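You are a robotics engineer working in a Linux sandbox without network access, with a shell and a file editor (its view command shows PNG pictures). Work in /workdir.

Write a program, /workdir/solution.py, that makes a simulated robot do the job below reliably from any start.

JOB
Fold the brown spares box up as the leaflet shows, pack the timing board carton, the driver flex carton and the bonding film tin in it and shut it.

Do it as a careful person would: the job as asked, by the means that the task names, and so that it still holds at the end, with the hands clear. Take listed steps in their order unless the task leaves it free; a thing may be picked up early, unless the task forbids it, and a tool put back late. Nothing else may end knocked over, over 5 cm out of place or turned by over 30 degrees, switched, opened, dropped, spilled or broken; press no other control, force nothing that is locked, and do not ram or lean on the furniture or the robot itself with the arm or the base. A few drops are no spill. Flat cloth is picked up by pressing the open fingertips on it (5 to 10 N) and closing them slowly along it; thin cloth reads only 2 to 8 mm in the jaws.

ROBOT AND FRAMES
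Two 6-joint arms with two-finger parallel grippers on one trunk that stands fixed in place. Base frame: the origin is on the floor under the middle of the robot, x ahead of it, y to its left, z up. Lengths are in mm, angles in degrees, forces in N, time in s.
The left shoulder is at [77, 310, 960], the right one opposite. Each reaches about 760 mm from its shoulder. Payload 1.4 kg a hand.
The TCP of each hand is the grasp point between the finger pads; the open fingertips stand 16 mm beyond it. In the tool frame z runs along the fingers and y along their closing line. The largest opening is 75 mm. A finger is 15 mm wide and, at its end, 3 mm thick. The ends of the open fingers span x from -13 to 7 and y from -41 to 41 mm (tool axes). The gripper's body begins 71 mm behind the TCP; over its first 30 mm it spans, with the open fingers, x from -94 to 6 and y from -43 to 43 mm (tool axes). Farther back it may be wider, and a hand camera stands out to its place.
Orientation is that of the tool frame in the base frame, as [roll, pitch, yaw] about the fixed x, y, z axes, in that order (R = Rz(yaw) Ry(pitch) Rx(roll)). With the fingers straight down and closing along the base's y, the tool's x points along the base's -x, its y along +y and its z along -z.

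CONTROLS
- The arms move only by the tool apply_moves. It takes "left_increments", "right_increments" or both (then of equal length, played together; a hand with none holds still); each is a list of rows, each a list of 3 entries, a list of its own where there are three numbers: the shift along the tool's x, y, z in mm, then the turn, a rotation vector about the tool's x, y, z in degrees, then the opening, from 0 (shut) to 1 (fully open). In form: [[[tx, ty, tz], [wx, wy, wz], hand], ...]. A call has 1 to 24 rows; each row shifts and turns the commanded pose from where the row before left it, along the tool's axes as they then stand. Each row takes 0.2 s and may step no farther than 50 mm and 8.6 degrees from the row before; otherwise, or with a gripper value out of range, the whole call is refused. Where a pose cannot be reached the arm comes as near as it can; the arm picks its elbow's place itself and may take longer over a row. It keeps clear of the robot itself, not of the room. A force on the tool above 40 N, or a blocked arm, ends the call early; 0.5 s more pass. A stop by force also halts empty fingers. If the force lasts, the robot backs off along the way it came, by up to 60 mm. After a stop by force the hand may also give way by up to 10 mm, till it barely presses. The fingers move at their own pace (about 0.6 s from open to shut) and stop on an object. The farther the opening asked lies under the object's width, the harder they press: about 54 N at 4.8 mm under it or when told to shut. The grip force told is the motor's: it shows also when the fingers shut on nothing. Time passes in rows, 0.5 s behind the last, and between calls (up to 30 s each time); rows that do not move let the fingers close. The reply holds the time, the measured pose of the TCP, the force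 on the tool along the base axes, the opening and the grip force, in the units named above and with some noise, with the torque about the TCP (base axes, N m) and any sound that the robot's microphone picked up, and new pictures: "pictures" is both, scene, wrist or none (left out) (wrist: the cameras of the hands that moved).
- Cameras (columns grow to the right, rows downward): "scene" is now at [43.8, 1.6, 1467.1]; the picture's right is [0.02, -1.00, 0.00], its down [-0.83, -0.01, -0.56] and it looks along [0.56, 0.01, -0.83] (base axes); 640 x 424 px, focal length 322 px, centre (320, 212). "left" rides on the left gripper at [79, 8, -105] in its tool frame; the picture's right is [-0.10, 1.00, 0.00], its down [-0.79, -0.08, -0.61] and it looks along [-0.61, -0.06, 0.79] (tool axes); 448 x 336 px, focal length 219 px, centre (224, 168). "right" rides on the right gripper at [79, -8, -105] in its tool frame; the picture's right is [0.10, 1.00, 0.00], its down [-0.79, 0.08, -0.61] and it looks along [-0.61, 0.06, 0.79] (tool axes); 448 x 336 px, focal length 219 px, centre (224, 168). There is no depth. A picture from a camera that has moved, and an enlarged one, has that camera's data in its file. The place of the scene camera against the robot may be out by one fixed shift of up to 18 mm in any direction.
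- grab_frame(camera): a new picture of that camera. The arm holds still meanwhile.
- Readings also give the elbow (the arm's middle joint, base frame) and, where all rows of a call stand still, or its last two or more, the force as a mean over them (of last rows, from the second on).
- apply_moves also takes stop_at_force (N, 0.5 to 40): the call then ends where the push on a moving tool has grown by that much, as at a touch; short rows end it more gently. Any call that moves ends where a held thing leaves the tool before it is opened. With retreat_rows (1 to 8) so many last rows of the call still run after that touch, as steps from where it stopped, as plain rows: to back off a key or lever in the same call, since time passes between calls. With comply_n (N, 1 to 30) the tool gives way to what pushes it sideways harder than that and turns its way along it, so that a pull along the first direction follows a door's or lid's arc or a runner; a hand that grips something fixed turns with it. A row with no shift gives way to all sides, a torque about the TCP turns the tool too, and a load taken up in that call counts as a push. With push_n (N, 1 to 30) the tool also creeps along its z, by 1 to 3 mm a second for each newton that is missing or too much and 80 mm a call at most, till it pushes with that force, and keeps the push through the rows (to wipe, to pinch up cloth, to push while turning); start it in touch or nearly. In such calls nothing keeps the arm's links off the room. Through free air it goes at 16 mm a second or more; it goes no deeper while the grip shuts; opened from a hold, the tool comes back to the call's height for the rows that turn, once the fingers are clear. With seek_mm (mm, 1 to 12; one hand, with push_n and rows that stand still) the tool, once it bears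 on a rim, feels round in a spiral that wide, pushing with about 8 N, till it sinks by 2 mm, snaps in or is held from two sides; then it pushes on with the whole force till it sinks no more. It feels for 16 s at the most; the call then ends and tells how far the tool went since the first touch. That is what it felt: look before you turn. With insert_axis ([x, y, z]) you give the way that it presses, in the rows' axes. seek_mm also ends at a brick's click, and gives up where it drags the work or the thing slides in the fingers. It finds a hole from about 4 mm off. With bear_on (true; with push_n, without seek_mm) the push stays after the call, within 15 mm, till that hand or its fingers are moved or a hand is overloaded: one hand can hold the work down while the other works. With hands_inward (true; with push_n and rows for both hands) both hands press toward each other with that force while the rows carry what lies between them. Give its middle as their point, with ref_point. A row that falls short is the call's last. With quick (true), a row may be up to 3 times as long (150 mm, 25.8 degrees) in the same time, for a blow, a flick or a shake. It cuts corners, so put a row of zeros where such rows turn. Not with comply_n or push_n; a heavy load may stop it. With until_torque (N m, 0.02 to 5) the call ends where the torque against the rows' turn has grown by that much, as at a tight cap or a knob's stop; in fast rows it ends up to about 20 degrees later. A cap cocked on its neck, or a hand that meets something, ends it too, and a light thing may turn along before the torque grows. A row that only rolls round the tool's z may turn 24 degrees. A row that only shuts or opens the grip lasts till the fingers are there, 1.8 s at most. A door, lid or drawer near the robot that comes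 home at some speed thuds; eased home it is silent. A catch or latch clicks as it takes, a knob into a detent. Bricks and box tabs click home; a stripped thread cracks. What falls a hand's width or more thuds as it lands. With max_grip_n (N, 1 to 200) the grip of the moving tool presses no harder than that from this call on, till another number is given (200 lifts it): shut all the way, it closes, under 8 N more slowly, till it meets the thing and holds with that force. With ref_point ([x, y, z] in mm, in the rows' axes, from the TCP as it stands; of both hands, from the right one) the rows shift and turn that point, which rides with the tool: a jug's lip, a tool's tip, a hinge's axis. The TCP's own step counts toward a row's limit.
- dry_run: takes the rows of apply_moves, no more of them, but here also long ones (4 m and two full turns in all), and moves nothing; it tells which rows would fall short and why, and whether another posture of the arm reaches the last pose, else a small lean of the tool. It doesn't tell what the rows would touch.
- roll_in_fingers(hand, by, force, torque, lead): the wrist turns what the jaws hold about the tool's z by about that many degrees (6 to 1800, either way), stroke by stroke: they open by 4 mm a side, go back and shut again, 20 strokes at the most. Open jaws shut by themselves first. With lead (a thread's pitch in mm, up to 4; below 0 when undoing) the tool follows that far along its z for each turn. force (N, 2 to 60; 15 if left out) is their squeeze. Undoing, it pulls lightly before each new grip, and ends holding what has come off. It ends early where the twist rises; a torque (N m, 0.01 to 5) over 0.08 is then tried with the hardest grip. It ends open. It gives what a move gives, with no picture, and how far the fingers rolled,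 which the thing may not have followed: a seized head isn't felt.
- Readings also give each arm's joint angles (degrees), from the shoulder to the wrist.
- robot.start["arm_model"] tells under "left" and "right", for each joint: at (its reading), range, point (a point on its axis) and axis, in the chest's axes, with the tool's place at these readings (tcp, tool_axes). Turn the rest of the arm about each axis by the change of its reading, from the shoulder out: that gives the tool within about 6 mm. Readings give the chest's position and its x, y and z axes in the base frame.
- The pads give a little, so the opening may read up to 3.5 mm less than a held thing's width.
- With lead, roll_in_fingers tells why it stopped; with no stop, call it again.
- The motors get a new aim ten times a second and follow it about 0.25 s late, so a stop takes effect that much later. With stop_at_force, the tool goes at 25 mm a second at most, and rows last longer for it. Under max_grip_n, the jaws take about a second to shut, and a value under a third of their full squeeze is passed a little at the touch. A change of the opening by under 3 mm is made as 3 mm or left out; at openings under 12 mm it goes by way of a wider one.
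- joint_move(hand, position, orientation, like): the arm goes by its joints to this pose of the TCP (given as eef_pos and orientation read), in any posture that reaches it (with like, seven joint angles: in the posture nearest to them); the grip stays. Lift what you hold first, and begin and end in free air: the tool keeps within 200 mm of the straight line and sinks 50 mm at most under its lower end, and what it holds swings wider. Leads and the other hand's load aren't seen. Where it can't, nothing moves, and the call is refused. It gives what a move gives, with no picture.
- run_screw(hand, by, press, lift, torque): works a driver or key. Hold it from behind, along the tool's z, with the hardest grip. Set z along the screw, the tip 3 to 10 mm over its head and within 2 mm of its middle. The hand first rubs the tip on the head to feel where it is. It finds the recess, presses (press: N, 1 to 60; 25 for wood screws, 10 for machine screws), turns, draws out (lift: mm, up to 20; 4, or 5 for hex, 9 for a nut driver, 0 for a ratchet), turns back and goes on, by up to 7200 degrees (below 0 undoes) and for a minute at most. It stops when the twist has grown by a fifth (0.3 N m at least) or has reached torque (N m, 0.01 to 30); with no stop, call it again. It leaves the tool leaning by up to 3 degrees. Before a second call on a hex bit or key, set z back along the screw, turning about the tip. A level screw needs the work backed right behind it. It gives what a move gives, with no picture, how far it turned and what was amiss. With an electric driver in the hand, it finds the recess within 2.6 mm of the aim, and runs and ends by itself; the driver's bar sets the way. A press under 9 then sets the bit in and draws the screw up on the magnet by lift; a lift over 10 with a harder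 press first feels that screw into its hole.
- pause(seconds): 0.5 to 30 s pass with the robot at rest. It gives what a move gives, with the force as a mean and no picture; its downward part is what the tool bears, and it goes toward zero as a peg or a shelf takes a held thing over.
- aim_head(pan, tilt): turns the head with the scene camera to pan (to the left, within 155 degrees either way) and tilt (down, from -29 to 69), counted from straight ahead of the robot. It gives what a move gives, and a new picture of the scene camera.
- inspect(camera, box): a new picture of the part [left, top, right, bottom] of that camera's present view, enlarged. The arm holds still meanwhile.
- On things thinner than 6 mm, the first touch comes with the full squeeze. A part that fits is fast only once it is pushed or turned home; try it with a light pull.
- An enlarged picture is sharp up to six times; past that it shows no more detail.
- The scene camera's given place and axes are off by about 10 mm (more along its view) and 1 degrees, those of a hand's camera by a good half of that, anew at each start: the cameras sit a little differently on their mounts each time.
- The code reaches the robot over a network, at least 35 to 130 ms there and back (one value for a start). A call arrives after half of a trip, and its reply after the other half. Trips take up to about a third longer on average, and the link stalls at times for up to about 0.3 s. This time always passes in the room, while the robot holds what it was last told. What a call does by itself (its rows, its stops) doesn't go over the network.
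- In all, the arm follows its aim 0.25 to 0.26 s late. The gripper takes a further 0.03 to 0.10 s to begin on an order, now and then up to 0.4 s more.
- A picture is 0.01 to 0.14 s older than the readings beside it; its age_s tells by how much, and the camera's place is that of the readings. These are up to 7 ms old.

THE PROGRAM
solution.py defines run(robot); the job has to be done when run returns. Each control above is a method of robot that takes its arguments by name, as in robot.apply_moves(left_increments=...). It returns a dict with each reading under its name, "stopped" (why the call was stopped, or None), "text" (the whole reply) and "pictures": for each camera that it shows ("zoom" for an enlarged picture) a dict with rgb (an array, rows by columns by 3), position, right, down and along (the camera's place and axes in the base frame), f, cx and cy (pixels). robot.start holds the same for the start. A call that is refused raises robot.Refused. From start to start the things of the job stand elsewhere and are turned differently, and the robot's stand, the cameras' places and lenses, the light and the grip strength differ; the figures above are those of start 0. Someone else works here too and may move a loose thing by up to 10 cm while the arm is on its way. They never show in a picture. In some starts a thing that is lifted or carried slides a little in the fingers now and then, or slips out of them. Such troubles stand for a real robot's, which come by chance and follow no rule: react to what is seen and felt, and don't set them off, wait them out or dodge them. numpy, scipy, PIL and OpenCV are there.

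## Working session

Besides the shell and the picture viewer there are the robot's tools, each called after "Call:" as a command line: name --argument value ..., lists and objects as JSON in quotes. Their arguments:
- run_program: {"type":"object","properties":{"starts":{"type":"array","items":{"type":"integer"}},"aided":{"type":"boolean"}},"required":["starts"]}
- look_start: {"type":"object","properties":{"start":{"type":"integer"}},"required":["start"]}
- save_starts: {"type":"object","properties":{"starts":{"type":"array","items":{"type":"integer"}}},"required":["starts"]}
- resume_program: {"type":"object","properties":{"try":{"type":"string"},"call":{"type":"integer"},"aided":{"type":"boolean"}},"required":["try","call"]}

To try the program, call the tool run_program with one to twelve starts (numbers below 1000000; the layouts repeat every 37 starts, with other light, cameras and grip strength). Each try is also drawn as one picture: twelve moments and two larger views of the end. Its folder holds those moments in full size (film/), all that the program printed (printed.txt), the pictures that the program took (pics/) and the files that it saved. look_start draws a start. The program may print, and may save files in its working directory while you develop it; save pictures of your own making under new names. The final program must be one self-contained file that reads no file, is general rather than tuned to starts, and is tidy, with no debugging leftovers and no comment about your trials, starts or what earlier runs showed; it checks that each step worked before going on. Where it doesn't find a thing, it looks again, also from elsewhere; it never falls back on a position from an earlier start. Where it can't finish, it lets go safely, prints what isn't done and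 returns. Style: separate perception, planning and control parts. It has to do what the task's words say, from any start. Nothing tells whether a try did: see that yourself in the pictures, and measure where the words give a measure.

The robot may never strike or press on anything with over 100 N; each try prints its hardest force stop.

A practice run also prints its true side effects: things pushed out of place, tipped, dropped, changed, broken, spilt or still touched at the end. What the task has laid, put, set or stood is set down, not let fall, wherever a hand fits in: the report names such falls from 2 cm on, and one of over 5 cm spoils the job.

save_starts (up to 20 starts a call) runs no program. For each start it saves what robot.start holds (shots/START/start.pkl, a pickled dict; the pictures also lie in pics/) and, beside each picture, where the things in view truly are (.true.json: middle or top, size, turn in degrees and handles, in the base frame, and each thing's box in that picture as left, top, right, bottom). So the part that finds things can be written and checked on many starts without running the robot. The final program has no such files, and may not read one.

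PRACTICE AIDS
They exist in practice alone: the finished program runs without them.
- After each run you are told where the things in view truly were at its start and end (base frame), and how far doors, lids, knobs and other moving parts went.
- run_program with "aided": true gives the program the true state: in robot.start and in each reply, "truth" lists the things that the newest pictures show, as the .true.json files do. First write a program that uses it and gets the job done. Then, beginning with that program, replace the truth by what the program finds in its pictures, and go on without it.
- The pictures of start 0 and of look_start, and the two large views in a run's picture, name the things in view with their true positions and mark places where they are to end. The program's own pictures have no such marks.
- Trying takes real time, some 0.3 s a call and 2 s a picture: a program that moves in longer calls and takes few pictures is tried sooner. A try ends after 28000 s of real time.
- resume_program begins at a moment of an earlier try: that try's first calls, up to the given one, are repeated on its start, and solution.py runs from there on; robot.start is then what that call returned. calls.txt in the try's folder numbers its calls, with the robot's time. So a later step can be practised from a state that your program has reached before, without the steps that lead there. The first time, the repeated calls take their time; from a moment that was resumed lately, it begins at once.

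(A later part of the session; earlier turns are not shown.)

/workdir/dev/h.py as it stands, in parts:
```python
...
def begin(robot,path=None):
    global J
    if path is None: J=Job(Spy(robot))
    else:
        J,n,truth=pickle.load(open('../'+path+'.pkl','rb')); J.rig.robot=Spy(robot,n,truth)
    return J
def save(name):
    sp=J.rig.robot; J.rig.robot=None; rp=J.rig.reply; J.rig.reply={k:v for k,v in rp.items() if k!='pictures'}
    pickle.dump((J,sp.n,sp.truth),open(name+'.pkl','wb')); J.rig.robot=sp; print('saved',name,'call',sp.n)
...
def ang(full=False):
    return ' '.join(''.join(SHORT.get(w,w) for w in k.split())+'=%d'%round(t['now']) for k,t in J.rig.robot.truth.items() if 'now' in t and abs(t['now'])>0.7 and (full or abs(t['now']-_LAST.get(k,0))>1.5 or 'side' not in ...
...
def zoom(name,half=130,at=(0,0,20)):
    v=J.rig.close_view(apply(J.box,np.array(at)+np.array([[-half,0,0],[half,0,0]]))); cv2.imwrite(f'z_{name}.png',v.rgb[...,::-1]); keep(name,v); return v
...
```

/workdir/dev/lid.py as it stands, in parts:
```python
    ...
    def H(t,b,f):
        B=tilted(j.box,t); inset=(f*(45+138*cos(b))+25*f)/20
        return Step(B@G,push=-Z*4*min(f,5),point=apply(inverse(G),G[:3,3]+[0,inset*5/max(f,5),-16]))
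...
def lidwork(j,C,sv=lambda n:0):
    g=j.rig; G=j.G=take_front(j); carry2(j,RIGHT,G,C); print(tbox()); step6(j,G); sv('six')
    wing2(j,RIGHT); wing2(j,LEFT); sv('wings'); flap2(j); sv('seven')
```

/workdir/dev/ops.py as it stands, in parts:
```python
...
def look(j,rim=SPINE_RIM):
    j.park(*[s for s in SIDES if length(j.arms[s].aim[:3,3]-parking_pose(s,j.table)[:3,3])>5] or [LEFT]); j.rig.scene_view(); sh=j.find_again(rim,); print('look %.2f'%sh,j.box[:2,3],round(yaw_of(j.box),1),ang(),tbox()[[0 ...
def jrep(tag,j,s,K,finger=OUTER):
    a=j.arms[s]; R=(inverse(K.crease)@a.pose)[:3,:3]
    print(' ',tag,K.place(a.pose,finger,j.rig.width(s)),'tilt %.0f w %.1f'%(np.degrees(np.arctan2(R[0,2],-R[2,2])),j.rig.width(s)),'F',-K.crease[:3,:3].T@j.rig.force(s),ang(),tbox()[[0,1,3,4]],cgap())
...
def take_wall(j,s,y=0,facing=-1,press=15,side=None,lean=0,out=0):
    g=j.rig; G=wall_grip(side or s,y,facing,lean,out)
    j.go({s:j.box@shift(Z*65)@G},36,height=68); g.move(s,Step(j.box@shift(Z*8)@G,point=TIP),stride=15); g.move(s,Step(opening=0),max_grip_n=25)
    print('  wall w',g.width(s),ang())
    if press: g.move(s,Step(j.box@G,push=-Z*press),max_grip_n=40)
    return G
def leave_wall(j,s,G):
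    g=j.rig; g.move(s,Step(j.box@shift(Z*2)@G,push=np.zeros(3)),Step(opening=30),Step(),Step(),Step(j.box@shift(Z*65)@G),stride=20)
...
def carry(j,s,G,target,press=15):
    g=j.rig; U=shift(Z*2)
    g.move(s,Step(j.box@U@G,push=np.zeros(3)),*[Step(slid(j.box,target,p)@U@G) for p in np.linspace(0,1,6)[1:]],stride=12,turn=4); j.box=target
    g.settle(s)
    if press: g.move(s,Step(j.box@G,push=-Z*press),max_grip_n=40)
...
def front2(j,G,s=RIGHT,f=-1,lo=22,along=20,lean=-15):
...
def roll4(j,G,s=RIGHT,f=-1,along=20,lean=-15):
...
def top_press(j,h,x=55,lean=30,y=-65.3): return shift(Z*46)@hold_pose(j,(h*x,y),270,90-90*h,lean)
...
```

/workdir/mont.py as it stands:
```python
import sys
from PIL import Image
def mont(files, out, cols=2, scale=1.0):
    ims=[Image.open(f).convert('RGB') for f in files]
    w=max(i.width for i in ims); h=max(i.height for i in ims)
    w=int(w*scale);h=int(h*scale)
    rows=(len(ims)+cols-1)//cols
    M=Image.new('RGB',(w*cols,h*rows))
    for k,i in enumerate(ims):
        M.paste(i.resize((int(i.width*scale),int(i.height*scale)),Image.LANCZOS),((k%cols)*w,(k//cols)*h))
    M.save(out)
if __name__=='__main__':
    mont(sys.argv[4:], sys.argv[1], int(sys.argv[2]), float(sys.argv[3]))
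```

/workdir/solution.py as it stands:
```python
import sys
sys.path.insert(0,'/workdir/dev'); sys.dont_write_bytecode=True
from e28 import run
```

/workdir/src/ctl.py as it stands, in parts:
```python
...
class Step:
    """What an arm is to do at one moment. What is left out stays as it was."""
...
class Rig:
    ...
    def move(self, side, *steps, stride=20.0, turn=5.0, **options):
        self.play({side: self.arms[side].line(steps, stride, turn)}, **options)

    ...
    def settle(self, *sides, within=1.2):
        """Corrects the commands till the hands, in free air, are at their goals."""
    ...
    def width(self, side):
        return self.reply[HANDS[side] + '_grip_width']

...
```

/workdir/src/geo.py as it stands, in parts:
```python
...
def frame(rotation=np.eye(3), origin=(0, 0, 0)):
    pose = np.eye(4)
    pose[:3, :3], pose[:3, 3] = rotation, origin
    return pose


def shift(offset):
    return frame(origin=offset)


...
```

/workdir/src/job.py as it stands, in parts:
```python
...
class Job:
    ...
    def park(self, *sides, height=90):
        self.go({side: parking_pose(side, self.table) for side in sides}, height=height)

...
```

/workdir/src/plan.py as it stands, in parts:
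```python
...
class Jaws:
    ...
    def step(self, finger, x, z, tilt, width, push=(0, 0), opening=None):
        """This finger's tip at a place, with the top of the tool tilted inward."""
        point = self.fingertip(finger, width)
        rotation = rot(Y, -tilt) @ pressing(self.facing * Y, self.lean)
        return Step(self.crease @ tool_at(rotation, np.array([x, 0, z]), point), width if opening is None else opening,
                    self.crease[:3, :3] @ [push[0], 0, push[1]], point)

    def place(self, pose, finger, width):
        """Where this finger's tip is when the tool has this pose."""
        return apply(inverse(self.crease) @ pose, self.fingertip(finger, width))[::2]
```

```bash
cd /workdir; cat dev/lid.py dev/e26.py dev/e28.py dev/fake.py dev/t21.py; cat src/see.py; cat use.sh
```

```text
from ops import *
def front_grip(x=-30): return tool_at(upright(-X),np.array([x,-65.6,9.]))
def take_front(j,s=RIGHT):
    g=j.rig; G=front_grip()
    j.go({s:j.box@shift(Z*58)@G},40,height=66); g.move(s,Step(j.box@G,point=TIP),stride=15); g.move(s,Step(opening=0),max_grip_n=40); print('  front w',g.width(s))
    return G
def carry2(j,s,G,target):
    g=j.rig; U=shift(Z*2); b=j.box
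    def at(p): return frame(rot(Z,yaw_of(b)+wrap(yaw_of(target)-yaw_of(b))*p),b[:3,3]+(target[:3,3]-b[:3,3])*min(1,p*1.6))
    g.move(s,Step(j.box@U@G,push=np.zeros(3)),*[Step(at(p)@U@G) for p in np.linspace(0,1,9)[1:]],stride=14,turn=5); j.box=target; g.settle(s)
def tilted(box,t): return box@turn_about(np.array([0,-70.35,0]),X,t)
def flap_at(box,e,phi=0,opening=0,out=0,push=0,lag=0,facing=-1,lean=15,r=17,lid=0):
    flat=tool_at(rot(X,-lag)@np.column_stack([facing*X,np.cross(-Y,facing*X),-Y])@rot(Y,-lean),np.array([-20,241.8+r+out,CARD/2]))
    P=box@panel_poses({'back':e,'lid':lid,'flap':phi})['flap']
    return Step(P@flat,opening,P[:3,2]*push,TIP)
def held(j,G,n=15,inset=0): return Step(j.box@G,push=-Z*n,point=apply(inverse(G),G[:3,3]+[0,inset,-16]))
def lid_at(box,b,lam=0,opening=0,out=0,push=0):
    st=flap_at(box,b,0,opening,out-39,lid=lam); P=box@panel_poses({'back':b})['back']
    st.push=P[:3,2]*push; st.point=apply(inverse(st.pose)@P,[0,113.8,CARD/2]); return st
def step6(j,G,s=LEFT,t0=27,F=5):
    g=j.rig; h=-s; rp=lambda t:print(' ',t,'w',g.width(s),frc(s),frc(h),ang(),tbox(),cgap()); T=tilted(j.box,t0)
    def H(t,b,f):
        B=tilted(j.box,t); inset=(f*(45+138*cos(b))+25*f)/20
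        return Step(B@G,push=-Z*4*min(f,5),point=apply(inverse(G),G[:3,3]+[0,inset*5/max(f,5),-16]))
    g.move(h,*[Step(tilted(j.box,t)@shift(Z*1)@G) for t in (9,18,t0)],max_grip_n=60)
    j.go({s:lid_at(T,0,out=80).pose},60,height=100); rp('tilted')
    g.move(s,lid_at(T,0,opening=60),stride=15); g.move(s,Step(opening=0),max_grip_n=40); rp('pinched')
    if not 1<g.width(s)<5: raise Trouble('missed')
    seq=[(t0,0,0),(t0-3,5,2),(t0-6,10,4),(t0-9,15,F),(12,24,F),(6,33,F),(0,42,F)]
    g.move_both({h:[H(*q) for q in seq],s:[lid_at(tilted(j.box,t),b,push=f) for t,b,f in seq]}); rp('level')
    seq=[(b,F+max(0,b-75)/30) for b in np.linspace(48,90,8)]
    g.move_both({h:[H(0,b,f) for b,f in seq],s:[lid_at(j.box,b,-max(0,b-78)/2,push=f) for b,f in seq]}); rp('upright'); zoom('up6',200,at=(0,70,100))
    g.note(g.robot.pause(seconds=5)); rp('held')
    g.move(s,*[lid_at(j.box,b,push=(b-50)/10) for b in np.linspace(80,50,5)]); rp('back')
    g.move(s,lid_at(j.box,50,opening=30),Step(),lid_at(j.box,50,opening=40,out=85)); rp('off')
def wing_at(box,w,e,phi=0,opening=0,out=0,push=0,lean=-5,r=26,y=210):
    flat=tool_at(np.column_stack([-w*X,np.cross(-Y,-w*X),-Y])@rot(Y,-lean),np.array([w*(82+r),y+out,CARD/2]))
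    P=box@panel_poses({'back':e,('wing',w):phi})['wing',w]
    return Step(P@flat,opening,P[:3,2]*push,TIP)
def wing2(j,w,e=50,top=160,hold=10,s=LEFT,far=85):
    g=j.rig; W=lambda *a,**k:wing_at(j.box,w,e,*a,**k); rp=lambda t:print(' ',t,'w',g.width(s),frc(s),ang(),tbox(),cgap())
    g.move(s,W(0,44,out=far),stride=25,turn=7.5); g.move(s,W(0,44),stride=15); g.move(s,Step(opening=0),max_grip_n=25); rp('pinched')
    if not 1<g.width(s)<5: raise Trouble('missed')
    g.move(s,*[W(p) for p in np.linspace(0,top,23)[1:]],turn=7.5); rp('top'); zoom('wing%d'%w,200,at=(0,150,100))
    if hold: g.note(g.robot.pause(seconds=hold))
    g.move(s,*[W(p) for p in np.linspace(top,90,11)[1:]],turn=7.5)
    g.move(s,W(90,18),Step(),W(90,18,out=far),stride=18); rp('off')
def flap2(j,e=50,top=108,s=LEFT):
    g=j.rig; rp=lambda t:print(' ',t,'w',g.width(s),frc(s),ang(),tbox(),cgap()); A=lambda p,**k:flap_at(j.box,max(e-p/2,12),p,**k)
    g.move(s,A(0,opening=50,out=45),stride=25,turn=7.5); g.move(s,A(0,opening=50),stride=15); g.move(s,Step(opening=0),max_grip_n=25); rp('pinched')
    g.move(s,*[A(p) for p in np.linspace(0,top,16)[1:]],turn=7.5); rp('top'); zoom('flap',200,at=(0,150,50))
    g.move(s,*[flap_at(j.box,12+(e-17)*k,top+(52-top)*k) for k in np.linspace(0,1,8)[1:]])
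    g.move(s,flap_at(j.box,e-5,52,20),Step(),flap_at(j.box,e-5,52,20,out=40),stride=12); rp('off')
def lidwork(j,C,sv=lambda n:0):
    g=j.rig; G=j.G=take_front(j); carry2(j,RIGHT,G,C); print(tbox()); step6(j,G); sv('six')
    wing2(j,RIGHT); wing2(j,LEFT); sv('wings'); flap2(j); sv('seven')
from ops import *
def go(j):
    g=j.rig; G=j.G; F=j.F; s=RIGHT; R=lambda t:jrep(t,j,s,F,INNER)
    g.move(s,F.step(0,-8,24,0,0,(-2,0)),stride=5,max_grip_n=15); R('15')
    g.move(s,Step(),Step(),max_grip_n=40); R('40')
    g.move(s,F.step(0,-6,22,0,0,(0,-5)),max_grip_n=12); 
    leave_wall(j,LEFT,G); R('left off')
    x,z=F.place(j.arms[s].pose,0,0); H=top_press(j,LEFT,62,22,y=-69-x)
    g.move(LEFT,Step(H@shift(-Z*25),0),stride=15); g.move(LEFT,Step(H@shift(-Z*8),point=TIP)); g.settle(LEFT); R('above'); zoom('above',100,(0,-60,20))
    g.move(LEFT,Step(shift(-Z*2)@H),stride=3)
    for p in (5,10,15,20,26):
        g.move(LEFT,Step(push=p*(H[:3,2]-Z)/2),Step()); R('press %d'%p); print(tip(LEFT),frc(LEFT))
    zoom('pressed',100,(0,-60,20))
    g.move(s,F.step(0,-6,22,0,0),F.step(0,-6,22,0,30),Step(),Step()); R('opened')
    unhold(j,LEFT,H); R('unpressed')
    g.move(s,F.step(0,-6,70,0,30)); j.park(RIGHT,LEFT); zoom('tray'); print(ang(True))
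def run(robot):
    j=begin(robot,'055_start12/rolled'); go(j); save('tray')
from lid import *
import ops
def run(robot):
    j=begin(robot,'048_start12/set'); g=j.rig; jr=ops.jrep; ops.jrep=lambda t,*a:jr(t,*a) if t in ('r 90','r down2','40','pressed','opened') else None
    G=take_wall(j,LEFT,10,-1,0); carry(j,LEFT,G,frame(rot(Z,-90),[392,0,j.table]),0); leave_wall(j,LEFT,G); look(j)
    for s in (RIGHT,LEFT):
        H=lid_hold(j,-s); hold(j,-s,H,-12*Z); ears2(j,s,-13); unhold(j,-s,H); j.park(*SIDES)
    look(j); save('ears')
    G=take_wall(j,LEFT,10,-1,0); carry(j,LEFT,G,frame(rot(Z,-55),[445,-20,j.table]),0); j.G=G
    front2(j,G); F=roll4(j,G); latch(j,G,F); look(j,LID_RIM); save('tray')
    try: lidwork(j,frame(rot(Z,22),[490,-100,j.table]),save)
    except Trouble as e: print(e)
    j.park(LEFT,height=200); zoom('end',200,at=(0,100,50)); print(ang(True)); save('lid')
"""Kinematic stand-in for the robot: margins only."""
import h
from h import *
import ctl
class FakeRobot:
    truth={'brown spares box':dict(centre=[0,0,0],yaw=0,tilt=0)}; n=0
    def pause(s,**k): return None
class FakeRig(Rig):
    worst=None; folds=None; ignore={}
    def play(self,paths,**o):
        for k in range(max(map(len,paths.values()))):
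            for side,path in paths.items():
                a=self.arms[side]; st=path[min(k,len(path)-1)]; a.command=a.command_for(st)
                a.reading=a.command-(a.lead+a.trim+a.chain.torques(st.angles,st.point,st.push)/STIFFNESS)
                self.reply[a.hand+'_grip_width']=float(st.opening)
                for q in (a.command,a.reading):
                    m=np.minimum(q-a.chain.low,a.chain.high-q); self.low('joint'+a.hand[0],round(m.min(),1),int(m.argmin())); self.low('elbow'+a.hand[0],round(q[2]),0)
                    self.low('trunk',round(a.chain.trunk_margin(q,st.opening)),a.hand[0])
                self.low('strain',-round(np.abs(a.command-a.reading)[3:].max()),a.hand[0])
            L,R=self.arms[LEFT],self.arms[RIGHT]
            self.low('gap',*min(gap(L.command,R.command),gap(L.reading,R.reading),gap(L.command,R.reading),gap(L.reading,R.command)))
            self.rows+=1; self.reply['clock']+=.2
            if self.folds is not None:
                for side in paths:
                    a=self.arms[side]; self.low('box'+a.hand[0],*clearance(a.aim,a.goal.opening,side,h.J.box,self.folds,self.ignore.get(side,())))
        self.calls+=1
    def low(self,k,v,who):
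        if k not in self.worst or v<self.worst[k][0]: self.worst[k]=(v,who,self.calls)
    def settle(self,*a,**k): pass
    def note(self,r): pass
    def report(self,tag=''):
        print(tag,' '.join(f'{k}={float(v):.0f}:{w}@{c}'.replace(', ',',') for k,(v,w,c) in sorted(self.worst.items())),'t≈%.0f'%(self.rows*.2+self.calls*.7)); self.reset()
    def reset(self): self.worst={}; self.rows=0; self.calls=0
def fake(path='../runs/042_start12/B.pkl'):
    j,n,t=pickle.load(open(path,'rb')); h.J=j
    import ops; ops.jrep=lambda *a,**k:None; ops.print=lambda *a,**k:None; h.print=ops.print
    j.rig.__class__=FakeRig; j.rig.robot=FakeRobot(); j.rig.reset(); j.table=740.
    for a in j.arms.values(): a.mount=np.eye(4); a.offsets*=0
    return j
def pose(j,x,y,yaw): j.box=frame(rot(Z,yaw),[x,y,j.table]); return j.box
def hand_points(w,side):
    P=[]
    for b in (0,5,10,18,28,40,55,70,87):
        th=np.interp(b,[0,28,80,87],[2.5,5.5,24,26]); lo=-5.5-b*np.tan(np.radians(40))
        for x in np.linspace(lo,6.5,2+int(b/10)):
            for sg in (1,-1):
                for y in (w/2,min(w/2+th,max(43,w/2+3))): P.append([x,sg*y,16-b])
    for z in (-71,-101):
        for x in np.linspace(-94,6,6):
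            for y in np.linspace(-43,43,5): P.append([x,y,z])
    for dx in (-14,14):
        for dy in (-14,14):
            for dz in (-14,14): P.append([79+dx,-side*8+dy,-105+dz])
    P+= [[x,0,-105] for x in (20,40,60)]
    return np.array(P)
def poly_dist(outline,Q):
    a=outline; b=np.roll(a,-1,0); d=b-a; q=Q[:,None,:2]-a
    t=np.clip((q*d).sum(2)/(d*d).sum(1),0,1); e=np.linalg.norm(q-t[...,None]*d,axis=2).min(1)
    ins=(((a[:,1]>Q[:,1:2])!=(b[:,1]>Q[:,1:2]))&(Q[:,0:1]<a[:,0]+(Q[:,1:2]-a[:,1])*d[:,0]/np.where(d[:,1]==0,1e-9,d[:,1]))).sum(1)%2==1
    return np.hypot(np.where(ins,0,e),Q[:,2]-CARD/2)-CARD/2
def clearance(pose,w,side,box,folds,ignore=()):
    P=apply(inverse(box)@pose,hand_points(w,side)); PP=panel_poses(folds); o=[(P[30:,2].min(),'table')] if 'table' not in ignore else []
    for n,p in PANELS.items():
        if n in ignore or apply(PP[n],np.c_[p.outline,np.full(len(p.outline),CARD/2)])[:,2].max()<4: continue
        o.append((poly_dist(p.outline,apply(inverse(PP[n]),P)).min(),n))
    d,n=min(o or [(99,'')],key=lambda x:x[0]); return round(float(d)),n
from fake import *
import lid; from lid import *
FakeRig.width=lambda s,x:2.7
lid.zoom=lid.print=lambda *a,**k:0
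for C in ((465,-100,22),):
  try:
    j=fake(); g=j.rig; pose(j,414,-9,-50); j.park(*SIDES); g.reset()
    lidwork(j,frame(rot(Z,C[2]),[*C[:2],740]),g.report)
  except Trouble as e: print(C,e,g.calls)
from blank import *

# =============================================================================
# Perception
# =============================================================================


class View:
    """A picture with its camera."""

    def __init__(self, picture):
        self.rgb = np.asarray(picture['rgb'])
        self.focal = picture['f']
        self.centre = np.array([picture['cx'], picture['cy']]) - 0.5
        self.pose = frame(orthonormal(picture['right'], picture['down'], picture['along']), picture['position'])
        colours = self.rgb.astype(np.float32)
        self.brown = cv2.GaussianBlur(colours[..., 0] - colours[..., 2], (0, 0), 0.7)
        dark = ndimage.binary_opening(self.rgb.max(2) < 70, iterations=3)
        self.robot = ndimage.binary_dilation(dark, iterations=4).astype(np.float32)

    def project(self, points, camera=None):
        seen = apply(inverse(self.pose if camera is None else camera), points)
        return self.centre + self.focal * seen[..., :2] / np.maximum(seen[..., 2:], 1)

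    def plan(self, image, xs, ys, height):
        """The image as seen from straight above, on a level plane."""
        x, y = np.meshgrid(xs, ys, indexing='ij')
        pixels = self.project(np.stack([x, y, np.full_like(x, height)], -1)).astype(np.float32)
        return cv2.remap(image, pixels[..., 0], pixels[..., 1], cv2.INTER_LINEAR)


def sample(image, pixels, outside=np.nan):
    return ndimage.map_coordinates(image, [pixels[..., 1], pixels[..., 0]], order=1, cval=outside)


def card_mask(view):
    """Where the picture has the colour of the card."""
    red, green, blue = cv2.GaussianBlur(view.rgb.astype(np.float32), (0, 0), 0.8).transpose(2, 0, 1) + 1
    warm = np.log(red / blue)
    lit = green > 45
    warm -= np.median(warm[lit])
    return (lit & (warm > 0.3) & (green > blue) & (red > green)).astype(np.float32)


def search_blank(view, height):
    """The pose of the flat blank whose outline best matches the card colour, and how much of it is seen."""
    cell, reach = 5.0, 320.0
    xs, ys = np.arange(-200, 1100, cell), np.arange(-900, 900, cell)
    card = view.plan(card_mask(view), xs, ys, height)
    size = int(2 * reach / cell) + 1
    best = (-np.inf, None, 0.0)
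    for yaw in range(0, 360, 3):
        shape = np.zeros((size, size), np.uint8)
        for panel in PANELS.values():
            corners = (panel.outline @ rot(Z, yaw)[:2, :2].T + reach) / cell
            cv2.fillPoly(shape, [np.int32(corners[:, ::-1] * 16)], 1, shift=4)
        cover = cv2.matchTemplate(card, np.float32(shape), cv2.TM_CCORR)
        row, column = np.unravel_index(cover.argmax(), cover.shape)
        if cover.max() > best[0]:
            pose = frame(rot(Z, yaw), [xs[row] + reach, ys[column] + reach, height])
            best = (cover.max(), pose, cover.max() / shape.sum())
    return best[1:]


def rim_hits(view, rim, camera, reach):
    """Where the card ends in the picture near each rim point: pixels, normals there, and which were found."""
    pixels = view.project(rim.points, camera)
    tangents = view.project(rim.points + rim.tangents, camera) - pixels
    normals = np.c_[tangents[:, 1], -tangents[:, 0]] / (np.linalg.norm(tangents, axis=1)[:, None] + 1e-9)
    normals *= np.sign((normals * (view.project(rim.points + rim.normals, camera) - pixels)).sum(1))[:, None]
    offsets = np.arange(-reach - 1, reach + 1.01, 0.5)
    profiles = sample(view.brown, pixels[:, None] + offsets[None, :, None] * normals[:, None])
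    drops = np.nan_to_num(profiles[:, :-4] - profiles[:, 4:])
    peak = np.clip(drops.argmax(1), 1, drops.shape[1] - 2)
    before, at, after = (drops[np.arange(len(peak)), peak + k] for k in (-1, 0, 1))
    fine = np.clip(0.5 * (before - after) / np.minimum(before - 2 * at + after, -1e-6), -1, 1)
    hits = pixels + (offsets[peak + 2] + 0.5 * fine)[:, None] * normals
    found = np.isfinite(profiles).all(1) & (at > 8) & (at >= before) & (at >= after)
    found &= sample(view.robot, hits, 1) < 0.1
    return hits, normals, found & ~(rim.narrow & (reach > 3))


def fit_rim(view, rim, camera, move, damping, reaches):
    """Moves the camera, given in the box frame, till the rim lies on the card's edges in the picture.

    Returns the camera's pose, the covariance of the move's numbers, and how many points fit.
    """
    for reach in reaches:
        hits, normals, found = rim_hits(view, rim, camera, reach)
        if found.sum() < 15:
            return camera, None, 0

        def misses(change):
            return ((view.project(rim.points[found], move(camera, change)) - hits[found]) * normals[found]).sum(1)

        change = np.zeros(len(damping))
        for turn in range(8):
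            miss = misses(change)
            slopes = np.array([(misses(change + step) - miss) / 1e-3 for step in np.eye(len(change)) * 1e-3]).T
            weights = 1 / (1 + (miss / max(0.3, 0.5 * reach * 0.7 ** turn)) ** 2) ** 2
            information = slopes.T @ (slopes * weights[:, None]) + np.diag(damping) * (0.001 if reach < 7 else 0.03)
            change -= np.linalg.solve(information, slopes.T @ (weights * miss))
        fitting = int((np.abs(misses(change)) < 1).sum())
        camera = move(camera, change)
    return camera, np.linalg.inv(information), fitting


def locate_camera(view, box, reaches=(30, 20, 12, 8, 5, 3, 2, 2)):
    """The true pose of the camera from the flat blank in its picture, its covariance, and how many points fit."""
    camera, covariance, fitting = fit_rim(view, BLANK_RIM, inverse(box) @ view.pose,
                                          lambda pose, twist: pose @ nudge(twist), [1, 1, 1, 9, 9, 9], reaches)
    return box @ camera, covariance, fitting


def locate_box(view, box, rim, reaches=(20, 12, 8, 5, 3, 2, 2)):
    """The pose of the box on the table, near a guess, and the share of the rim that fits."""
    def slide(pose, change):
        return frame(rot(Z, change[2]), [*change[:2], 0]) @ pose

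    camera, _, fitting = fit_rim(view, rim, inverse(box) @ view.pose, slide, [1, 1, 4], reaches)
    return view.pose @ inverse(camera), fitting / len(rim.points)
#!/bin/bash
cat > /workdir/solution.py <<EOT
import sys
sys.path.insert(0,'/workdir/dev'); sys.dont_write_bytecode=True
from $1 import run
EOT
```

View /workdir/tmp/leaf.png

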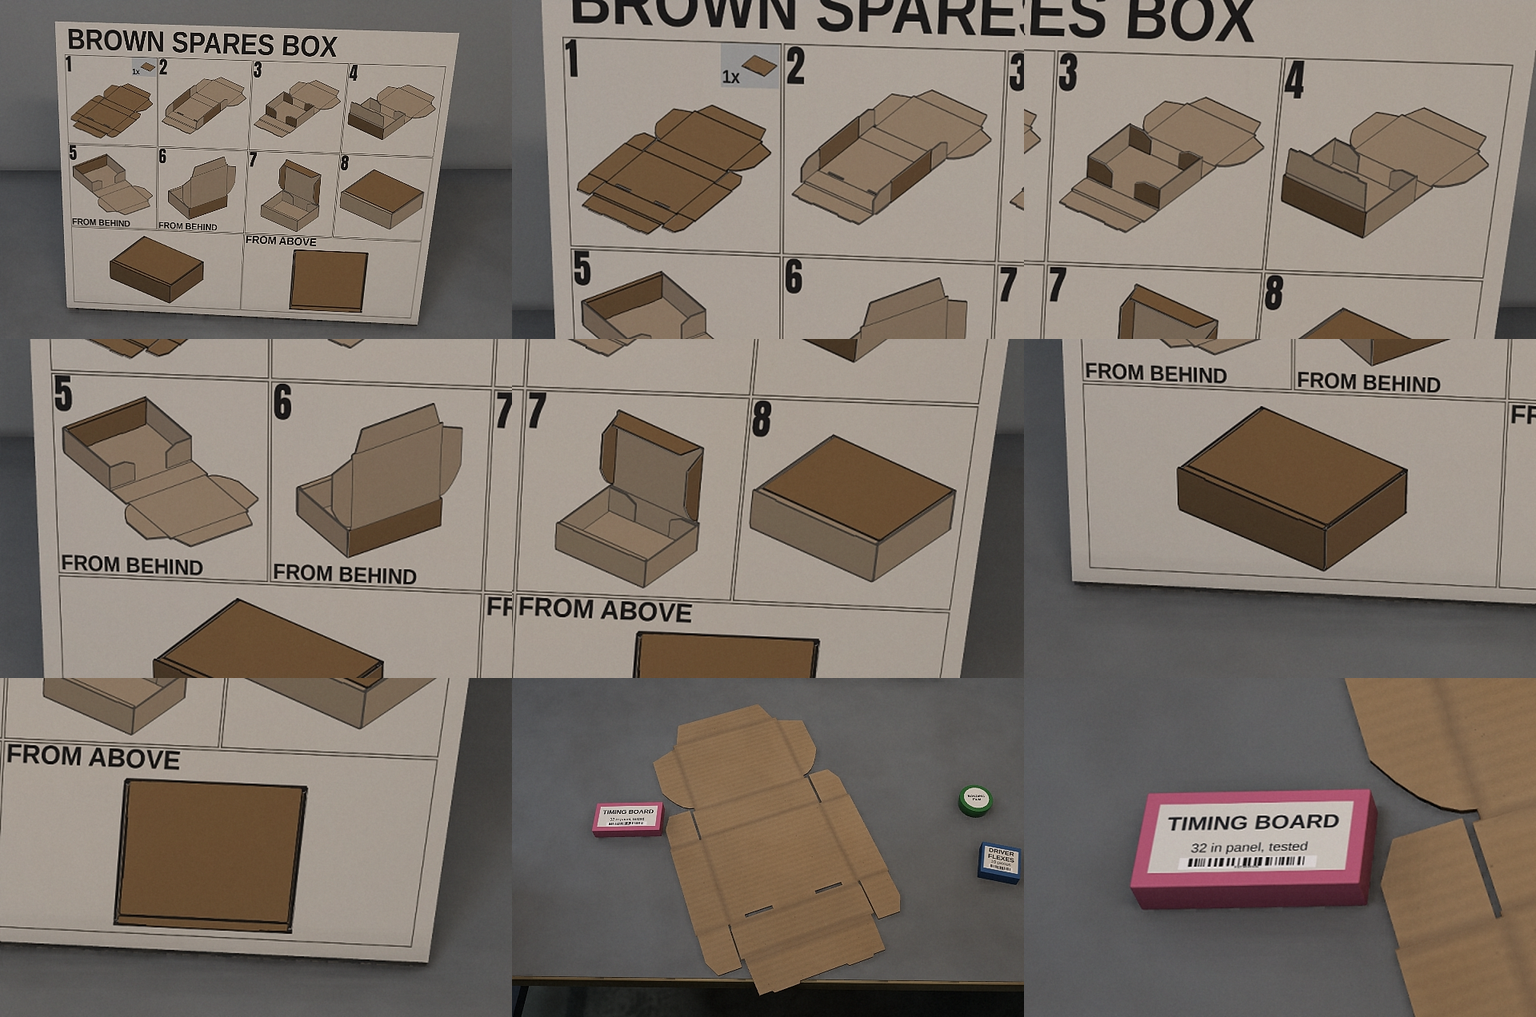

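```bash
cd /workdir; cat >> dev/ops.py <<'EOT'
def latch2(j,G,F,s=RIGHT):
    g=j.rig; h=-s; R=lambda t:jrep(t,j,s,F,INNER); H=None
    for attempt in range(3):
        for k in range(3):
            g.move(s,F.step(0,-6,20,0,0,(-2,0),opening=14),stride=5,max_grip_n=15); R('15')
            g.move(s,F.step(0,-5,15,0,0,opening=14),stride=5)
            g.move(s,Step(opening=0),max_grip_n=40); g.move(s,Step(),Step()); R('40')
            if g.width(s)<10: break
            g.move(s,Step(opening=22))
        g.move(s,F.step(0,-5,15,0,0,(0,-5)),max_grip_n=12)
        if H is None: leave_wall(j,h,G)
        x,z=F.place(j.arms[s].pose,0,0); H=top_press(j,h,62,22,y=-69-x)
        g.move(h,Step(H@shift(-Z*25),0),stride=15); g.move(h,Step(H@shift(-Z*8),point=TIP)); g.settle(h)
        g.move(h,Step(shift(-Z*2)@H),Step(push=26*(H[:3,2]-Z)/2),Step(),stride=3); R('pressed'); heard=g.reply.get('heard') or ''
        g.move(s,F.step(0,x,15,0,0),F.step(0,x,15,0,30),Step(),Step()); R('opened'); heard+=g.reply.get('heard') or ''
        g.move(h,Step(push=-Z*8),Step(shift(Z*-2)@H,push=np.zeros(3)),Step(shift(Z*8)@H))
        if 'click' in heard: break
    g.move(h,Step(H@shift(-Z*70)),stride=25); g.move(s,F.step(0,x,70,0,30))
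EOT
cat > dev/e29.py <<'EOT'
from lid import *
import ops
def run(robot):
    j=begin(robot,'059_start12/ears'); g=j.rig; jr=ops.jrep; ops.jrep=lambda t,*a:jr(t,*a) if t in ('r 90','r down2','15','40','pressed','opened') else None
    G=take_wall(j,LEFT,10,-1,0); carry(j,LEFT,G,frame(rot(Z,-55),[445,-20,j.table]),0); j.G=G
    front2(j,G); F=roll4(j,G); save('rolled'); latch2(j,G,F); look(j,LID_RIM); save('tray')
    try: lidwork(j,frame(rot(Z,22),[490,-100,j.table]),save)
    except Trouble as e: print(e)
    j.park(LEFT,height=200); zoom('end',200,at=(0,100,50)); print(ang(True)); save('lid')
EOT
./use.sh e29; ls runs | tail -3
```

```text
057_start12
058_start12
059_start12
```

Call:
resume_program --try "059_start12" --call 190 --aided true

```text
start 12: the program ran to its end; ended at 585 s after 91 calls; force stops 0; side effects: spares front is still touched; spares inner is still touched; picture: runs/060_start12/film.png
truly, at the start (base frame, mm): brown spares box middle [407.0, 56.0, 741.0], turned -94.0 degrees; timing board carton middle [461.0, 271.0, 749.0], turned -92.0 degrees; brown spares box inside top [408.0, 56.0, 743.0], turned -94.0 degrees; driver flex carton middle [341.0, -255.0, 749.0], turned -70.0 degrees; bonding film tin middle [511.0, -257.0, 749.0], turned -98.0 degrees; brown spares box front wall middle [315.0, 63.0, 741.0], turned to -0.0 degrees (shut 90.0, open 0.0); brown spares box wall top middle [289.0, 65.0, 741.0], turned to -0.0 degrees (shut 90.0, open 0.0); brown spares box inner wall middle [264.0, 66.0, 741.0], turned to 0.0 degrees (shut 90.0, open 0.0); brown spares box left front ear middle [321.0, 172.0, 741.0], turned to -0.0 degrees (shut 90.0, open 0.0); brown spares box left side middle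 [415.0, 165.0, 741.0], turned to 0.0 degrees (shut 90.0, open 0.0); brown spares box right front ear middle [304.0, -46.0, 741.0], turned to -0.0 degrees (shut 90.0, open 0.0); brown spares box right side middle [398.0, -53.0, 741.0], turned to 0.0 degrees (shut 90.0, open 0.0); brown spares box back wall middle [498.0, 49.0, 741.0], turned to -0.0 degrees (shut 90.0, open 0.0); brown spares box left back ear middle [506.0, 158.0, 741.0], turned to 0.0 degrees (shut 90.0, open 0.0); brown spares box right back ear middle [489.0, -60.0, 741.0], turned to 0.0 degrees (shut 90.0, open 0.0); brown spares box lid middle [584.0, 43.0, 741.0], turned to 0.0 degrees (shut 90.0, open 0.0)
truly, at the end (base frame, mm): brown spares box middle [479.0, -106.0, 741.0], turned 23.0 degrees; timing board carton middle [461.0, 271.0, 749.0], turned -92.0 degrees; brown spares box inside top [478.0, -105.0, 743.0], turned 23.0 degrees; driver flex carton middle [341.0, -255.0, 749.0], turned -70.0 degrees; bonding film tin middle [511.0, -257.0, 749.0], turned -98.0 degrees; brown spares box left front ear middle [451.0, -189.0, 763.0], turned to 89.9 degrees (shut 90.0, open 0.0); brown spares box inner wall middle [503.0, -164.0, 764.0], turned to 90.1 degrees (shut 90.0, open 0.0); brown spares box front wall middle [505.0, -170.0, 764.0], turned to 90.5 degrees (shut 90.0, open 0.0); brown spares box wall top middle [504.0, -166.0, 786.0], turned to 90.6 degrees (shut 90.0, open 0.0); brown spares box left side middle [399.0, -140.0, 764.0], turned to 91.0 degrees (shut 90.0, open 0.0); brown spares box left back ear middle [397.0, -69.0, 763.0], turned to 89.5 degrees (shut 90.0, open 0.0); brown spares box right side middle [559.0, -72.0, 764.0], turned to 89.3 degrees (shut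 90.0, open 0.0); brown spares box back wall middle [444.0, -24.0, 753.0], turned to 30.7 degrees (shut 90.0, open 0.0); brown spares box right back ear middle [509.0, -20.0, 764.0], turned to 86.4 degrees (shut 90.0, open 0.0); brown spares box left lid wing middle [342.0, 6.0, 813.0], turned to 90.4 degrees (shut 90.0, open 0.0); brown spares box lid middle [416.0, 44.0, 798.0], turned to 0.4 degrees (shut 90.0, open 0.0)
truly, parts that move: brown spares box front wall turns from 90 (shut) to 0 (open) degrees: -0 at the start, -0 to 90.7 on the way, 90.5 at the end; brown spares box wall top turns from 90 (shut) to 0 (open) degrees: -0 at the start, -0.1 to 90.7 on the way, 90.6 at the end; brown spares box inner wall turns from 90 (shut) to 0 (open) degrees: 0 at the start, 0 to 110.3 on the way, 90.1 at the end; brown spares box left front ear turns from 90 (shut) to 0 (open) degrees: -0 at the start, -13 to 160.4 on the way, 89.9 at the end; brown spares box left side turns from 90 (shut) to 0 (open) degrees: 0 at the start, 0 to 92.6 on the way, 91 at the end; brown spares box right front ear turns from 90 (shut) to 0 (open) degrees: -0 at the start, -11.8 to 160.1 on the way, 89.9 at the end; brown spares box right side turns from 90 (shut) to 0 (open) degrees: 0 at the start, 0 to 93.1 on the way, 89.3 at the end; brown spares box back wall turns from 90 (shut) to 0 (open) degrees: -0 at the start, -3.9 to 90.6 on the way, 30.7 at the end
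 (1, 5))
look 0.91 [448.7  -7.8] -51.3 f=89 top=90 inner=89 [434. -10. -50.   0.]
saved tray call 237
  front w 8.7
[ 479. -101.  745.   23.    1.]
  tilted w 59.7 [-1.3  0.7 -0.3] [ 1.8 -0.4 -0.3] f=90 top=90 inner=89 [ 483. -111.  773.   22.   26.] (336, (4, 3))
  pinched w 2.1 [ 0.9  1.5 -0.1] [ 0.4 -0.5 -0.2] f=90 top=90 inner=89 [ 482. -112.  773.   22.   26.] (259, (4, 3))
  level w 2.4 [ 0.  -3.4  4. ] [ -3.    0.  -17.4] f=90 top=91 inner=89 b=44 Lbear=87 lid=-4 lidflap=-1 [ 479. -106.  743.   22.    1.] (153, (4, 1))
  upright w 2.7 [ 2.3 -9.8  0.8] [ -1.7   0.3 -15.7] f=90 top=90 inner=89 b=91 Lbear=90 lid=-6 lidflap=-2 [ 479. -107.  741.   22.    0.] (23, (4, 1))
  held w 2.7 [ 0.7 -7.1  1.1] [ -0.6   0.7 -17.9] f=90 top=90 inner=90 b=91 lid=-6 lidflap=-2 [ 479. -107.  741.   22.    0.] (23, (4, 1))
  back w 2.4 [ 0.7  1.5 -0.1] [ -0.8   0.2 -15.4] f=90 top=90 inner=90 b=91 lidflap=-1 [ 479. -107.  741.   22.    0.] (174, (4, 2))
  off w 38.4 [ 0.5 -0.   1.2] [  0.6   0.9 -17.7] f=90 top=90 inner=90 b=45 [ 479. -107.  741.   22.    0.] (222, (4, 1))
saved six call 255
  pinched w 2.1 [ 0.4 -0.6 -1. ] f=90 top=90 inner=90 b=45 Rbear=86 lid=2 Rlidwing=-1 [ 479. -107.  741.   22.    0.] (172, (4, 1))
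  top w 2.4 [-1.5  2.2  2. ] f=90 top=90 inner=90 b=45 lid=1 Rlidwing=155 lidflap=-17 [ 479. -107.  742.   23.    0.] (155, (4, 1))
  off w 18.3 [-0.5  1.5  0.7] f=90 top=90 inner=90 b=44 lid=1 Rlidwing=90 lidflap=-6 [ 478. -106.  741.   23.    0.] (206, (4, 1))
  pinched w 2.4 [-0.7 -0.2  0.4] f=90 top=90 inner=90 b=47 lid=2 Rlidwing=90 lidflap=-6 [ 478. -106.  741.   23.    0.] (185, (4, 2))
  top w 2.4 [ 2.5 -3.2 -1.4] f=90 top=91 inner=90 b=47 lid=1 Llidwing=156 Rlidwing=90 lidflap=-18 [ 478. -106.  741.   23.    0.] (167, (4, 2))
  off w 18.3 [-0.1  0.7  0. ] f=90 top=91 inner=90 b=44 Llidwing=90 Rlidwing=90 lidflap=-7 [ 479. -106.  741.   23.    0.] (186, (3, 0))
saved wings call 272
  pinched w 2.4 [-0.2 -0.6 -1.3] f=90 top=91 inner=90 b=44 lid=1 Llidwing=90 Rlidwing=90 lidflap=1 [ 479. -106.  741.   23.    0.] (197, (4, 1))
  top w 2.4 [-0.  -3.3 -2.1] f=90 top=91 inner=90 b=44 Llidwing=90 Rlidwing=90 lidflap=106 [ 479. -106.  741.   23.    0.] (52, (1, 1))
  off w 20.4 [-1.3 -1.3  0.1] f=90 top=91 inner=90 b=31 Llidwing=90 Rlidwing=90 lidflap=53 [ 479. -106.  741.   23.    0.] (117, (1, 0))
saved seven call 279
f=90 top=91 inner=90 Lfear=90 Lside=91 Rfear=90 Rside=89 b=31 Lbear=90 Rbear=86 Llidwing=90 Rlidwing=90 lidflap=53
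saved lid call 281
```

```bash
cd /workdir; head -30 runs/060_start12/printed.txt | cut -c1-170; ls runs/060_start12/z_*; python3 mont.py tmp/m.png 3 0.8 runs/060_start12/z_{up6,wing1,wing-1,flap,end}.png
```

```text
  wall w 2.4 Lfear=84 Lside=90 Rfear=83 Rside=88 Lbear=85 Rbear=85
[-95.7  12.5  18.9]
[-95.8  12.7   9.1]
  follow [446.2  -9.1] -51.9 [434.  -7. 741. -49.   0.]
  r 90 [-39.6  46.9] tilt -16 w 54.0 F [-0.6  0.2 -5.5] f=90 top=70 inner=28 Lfear=90 Lside=92 Rfear=94 [434.  -7. -49.   0.] (78, (1, 5))
  r down2 [-24.   25.3] tilt -9 w 21.3 F [-2.7 -1.  -4.9] f=89 top=76 inner=78 Rfear=90 [433.  -8. -50.   0.] (57, (1, 5))
saved rolled call 217
  15 [-17.   22.4] tilt -2 w 14.4 F [-2.7 -1.2 -1.8] f=89 top=76 inner=93 [433.  -8. -50.   0.] (35, (1, 5))
  40 [-11.9  22. ] tilt -1 w 8.7 F [-1.2 -2.2 -4.3] f=90 top=70 inner=110 [433.  -9. -50.   0.] (47, (1, 5))
  pressed [-11.4  21.9] tilt -1 w 8.7 F [ 0.2 -1.7 -9.4] f=90 top=71 inner=109 [433.  -9. -51.   1.] (32, (1, 5))
  !! 231  ['heard: click, click']
  opened [-20.  19.] tilt -0 w 29.7 F [-1.8 -0.9 -1.8] f=90 top=90 inner=89 [433.  -9. -51.   0.] (22, (1, 5))
look 0.91 [448.7  -7.8] -51.3 f=89 top=90 inner=89 [434. -10. -50.   0.]
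saved tray call 237
  front w 8.7
[ 479. -101.  745.   23.    1.]
  tilted w 59.7 [-1.3  0.7 -0.3] [ 1.8 -0.4 -0.3] f=90 top=90 inner=89 [ 483. -111.  773.   22.   26.] (336, (4, 3))
  pinched w 2.1 [ 0.9  1.5 -0.1] [ 0.4 -0.5 -0.2] f=90 top=90 inner=89 [ 482. -112.  773.   22.   26.] (259, (4, 3))
  level w 2.4 [ 0.  -3.4  4. ] [ -3.    0.  -17.4] f=90 top=91 inner=89 b=44 Lbear=87 lid=-4 lidflap=-1 [ 479. -106.  743.   22.    1.] (153, (4, 1))
  upright w 2.7 [ 2.3 -9.8  0.8] [ -1.7   0.3 -15.7] f=90 top=90 inner=89 b=91 Lbear=90 lid=-6 lidflap=-2 [ 479. -107.  741.   22.    0.] (23, (4, 1))
  held w 2.7 [ 0.7 -7.1  1.1] [ -0.6   0.7 -17.9] f=90 top=90 inner=90 b=91 lid=-6 lidflap=-2 [ 479. -107.  741.   22.    0.] (23, (4, 1))
  back w 2.4 [ 0.7  1.5 -0.1] [ -0.8   0.2 -15.4] f=90 top=90 inner=90 b=91 lidflap=-1 [ 479. -107.  741.   22.    0.] (174, (4, 2))
  off w 38.4 [ 0.5 -0.   1.2] [  0.6   0.9 -17.7] f=90 top=90 inner=90 b=45 [ 479. -107.  741.   22.    0.] (222, (4, 1))
saved six call 255
  pinched w 2.1 [ 0.4 -0.6 -1. ] f=90 top=90 inner=90 b=45 Rbear=86 lid=2 Rlidwing=-1 [ 479. -107.  741.   22.    0.] (172, (4, 1))
  top w 2.4 [-1.5  2.2  2. ] f=90 top=90 inner=90 b=45 lid=1 Rlidwing=155 lidflap=-17 [ 479. -107.  742.   23.    0.] (155, (4, 1))
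  off w 18.3 [-0.5  1.5  0.7] f=90 top=90 inner=90 b=44 lid=1 Rlidwing=90 lidflap=-6 [ 478. -106.  741.   23.    0.] (206, (4, 1))
  pinched w 2.4 [-0.7 -0.2  0.4] f=90 top=90 inner=90 b=47 lid=2 Rlidwing=90 lidflap=-6 [ 478. -106.  741.   23.    0.] (185, (4, 2))
  top w 2.4 [ 2.5 -3.2 -1.4] f=90 top=91 inner=90 b=47 lid=1 Llidwing=156 Rlidwing=90 lidflap=-18 [ 478. -106.  741.   23.    0.] (167, (4, 2))
  off w 18.3 [-0.1  0.7  0. ] f=90 top=91 inner=90 b=44 Llidwing=90 Rlidwing=90 lidflap=-7 [ 479. -106.  741.   23.    0.] (186, (3, 0))
runs/060_start12/z_end.png
runs/060_start12/z_flap.png
runs/060_start12/z_lifted.png
runs/060_start12/z_up6.png
runs/060_start12/z_wing-1.png
runs/060_start12/z_wing1.png
```

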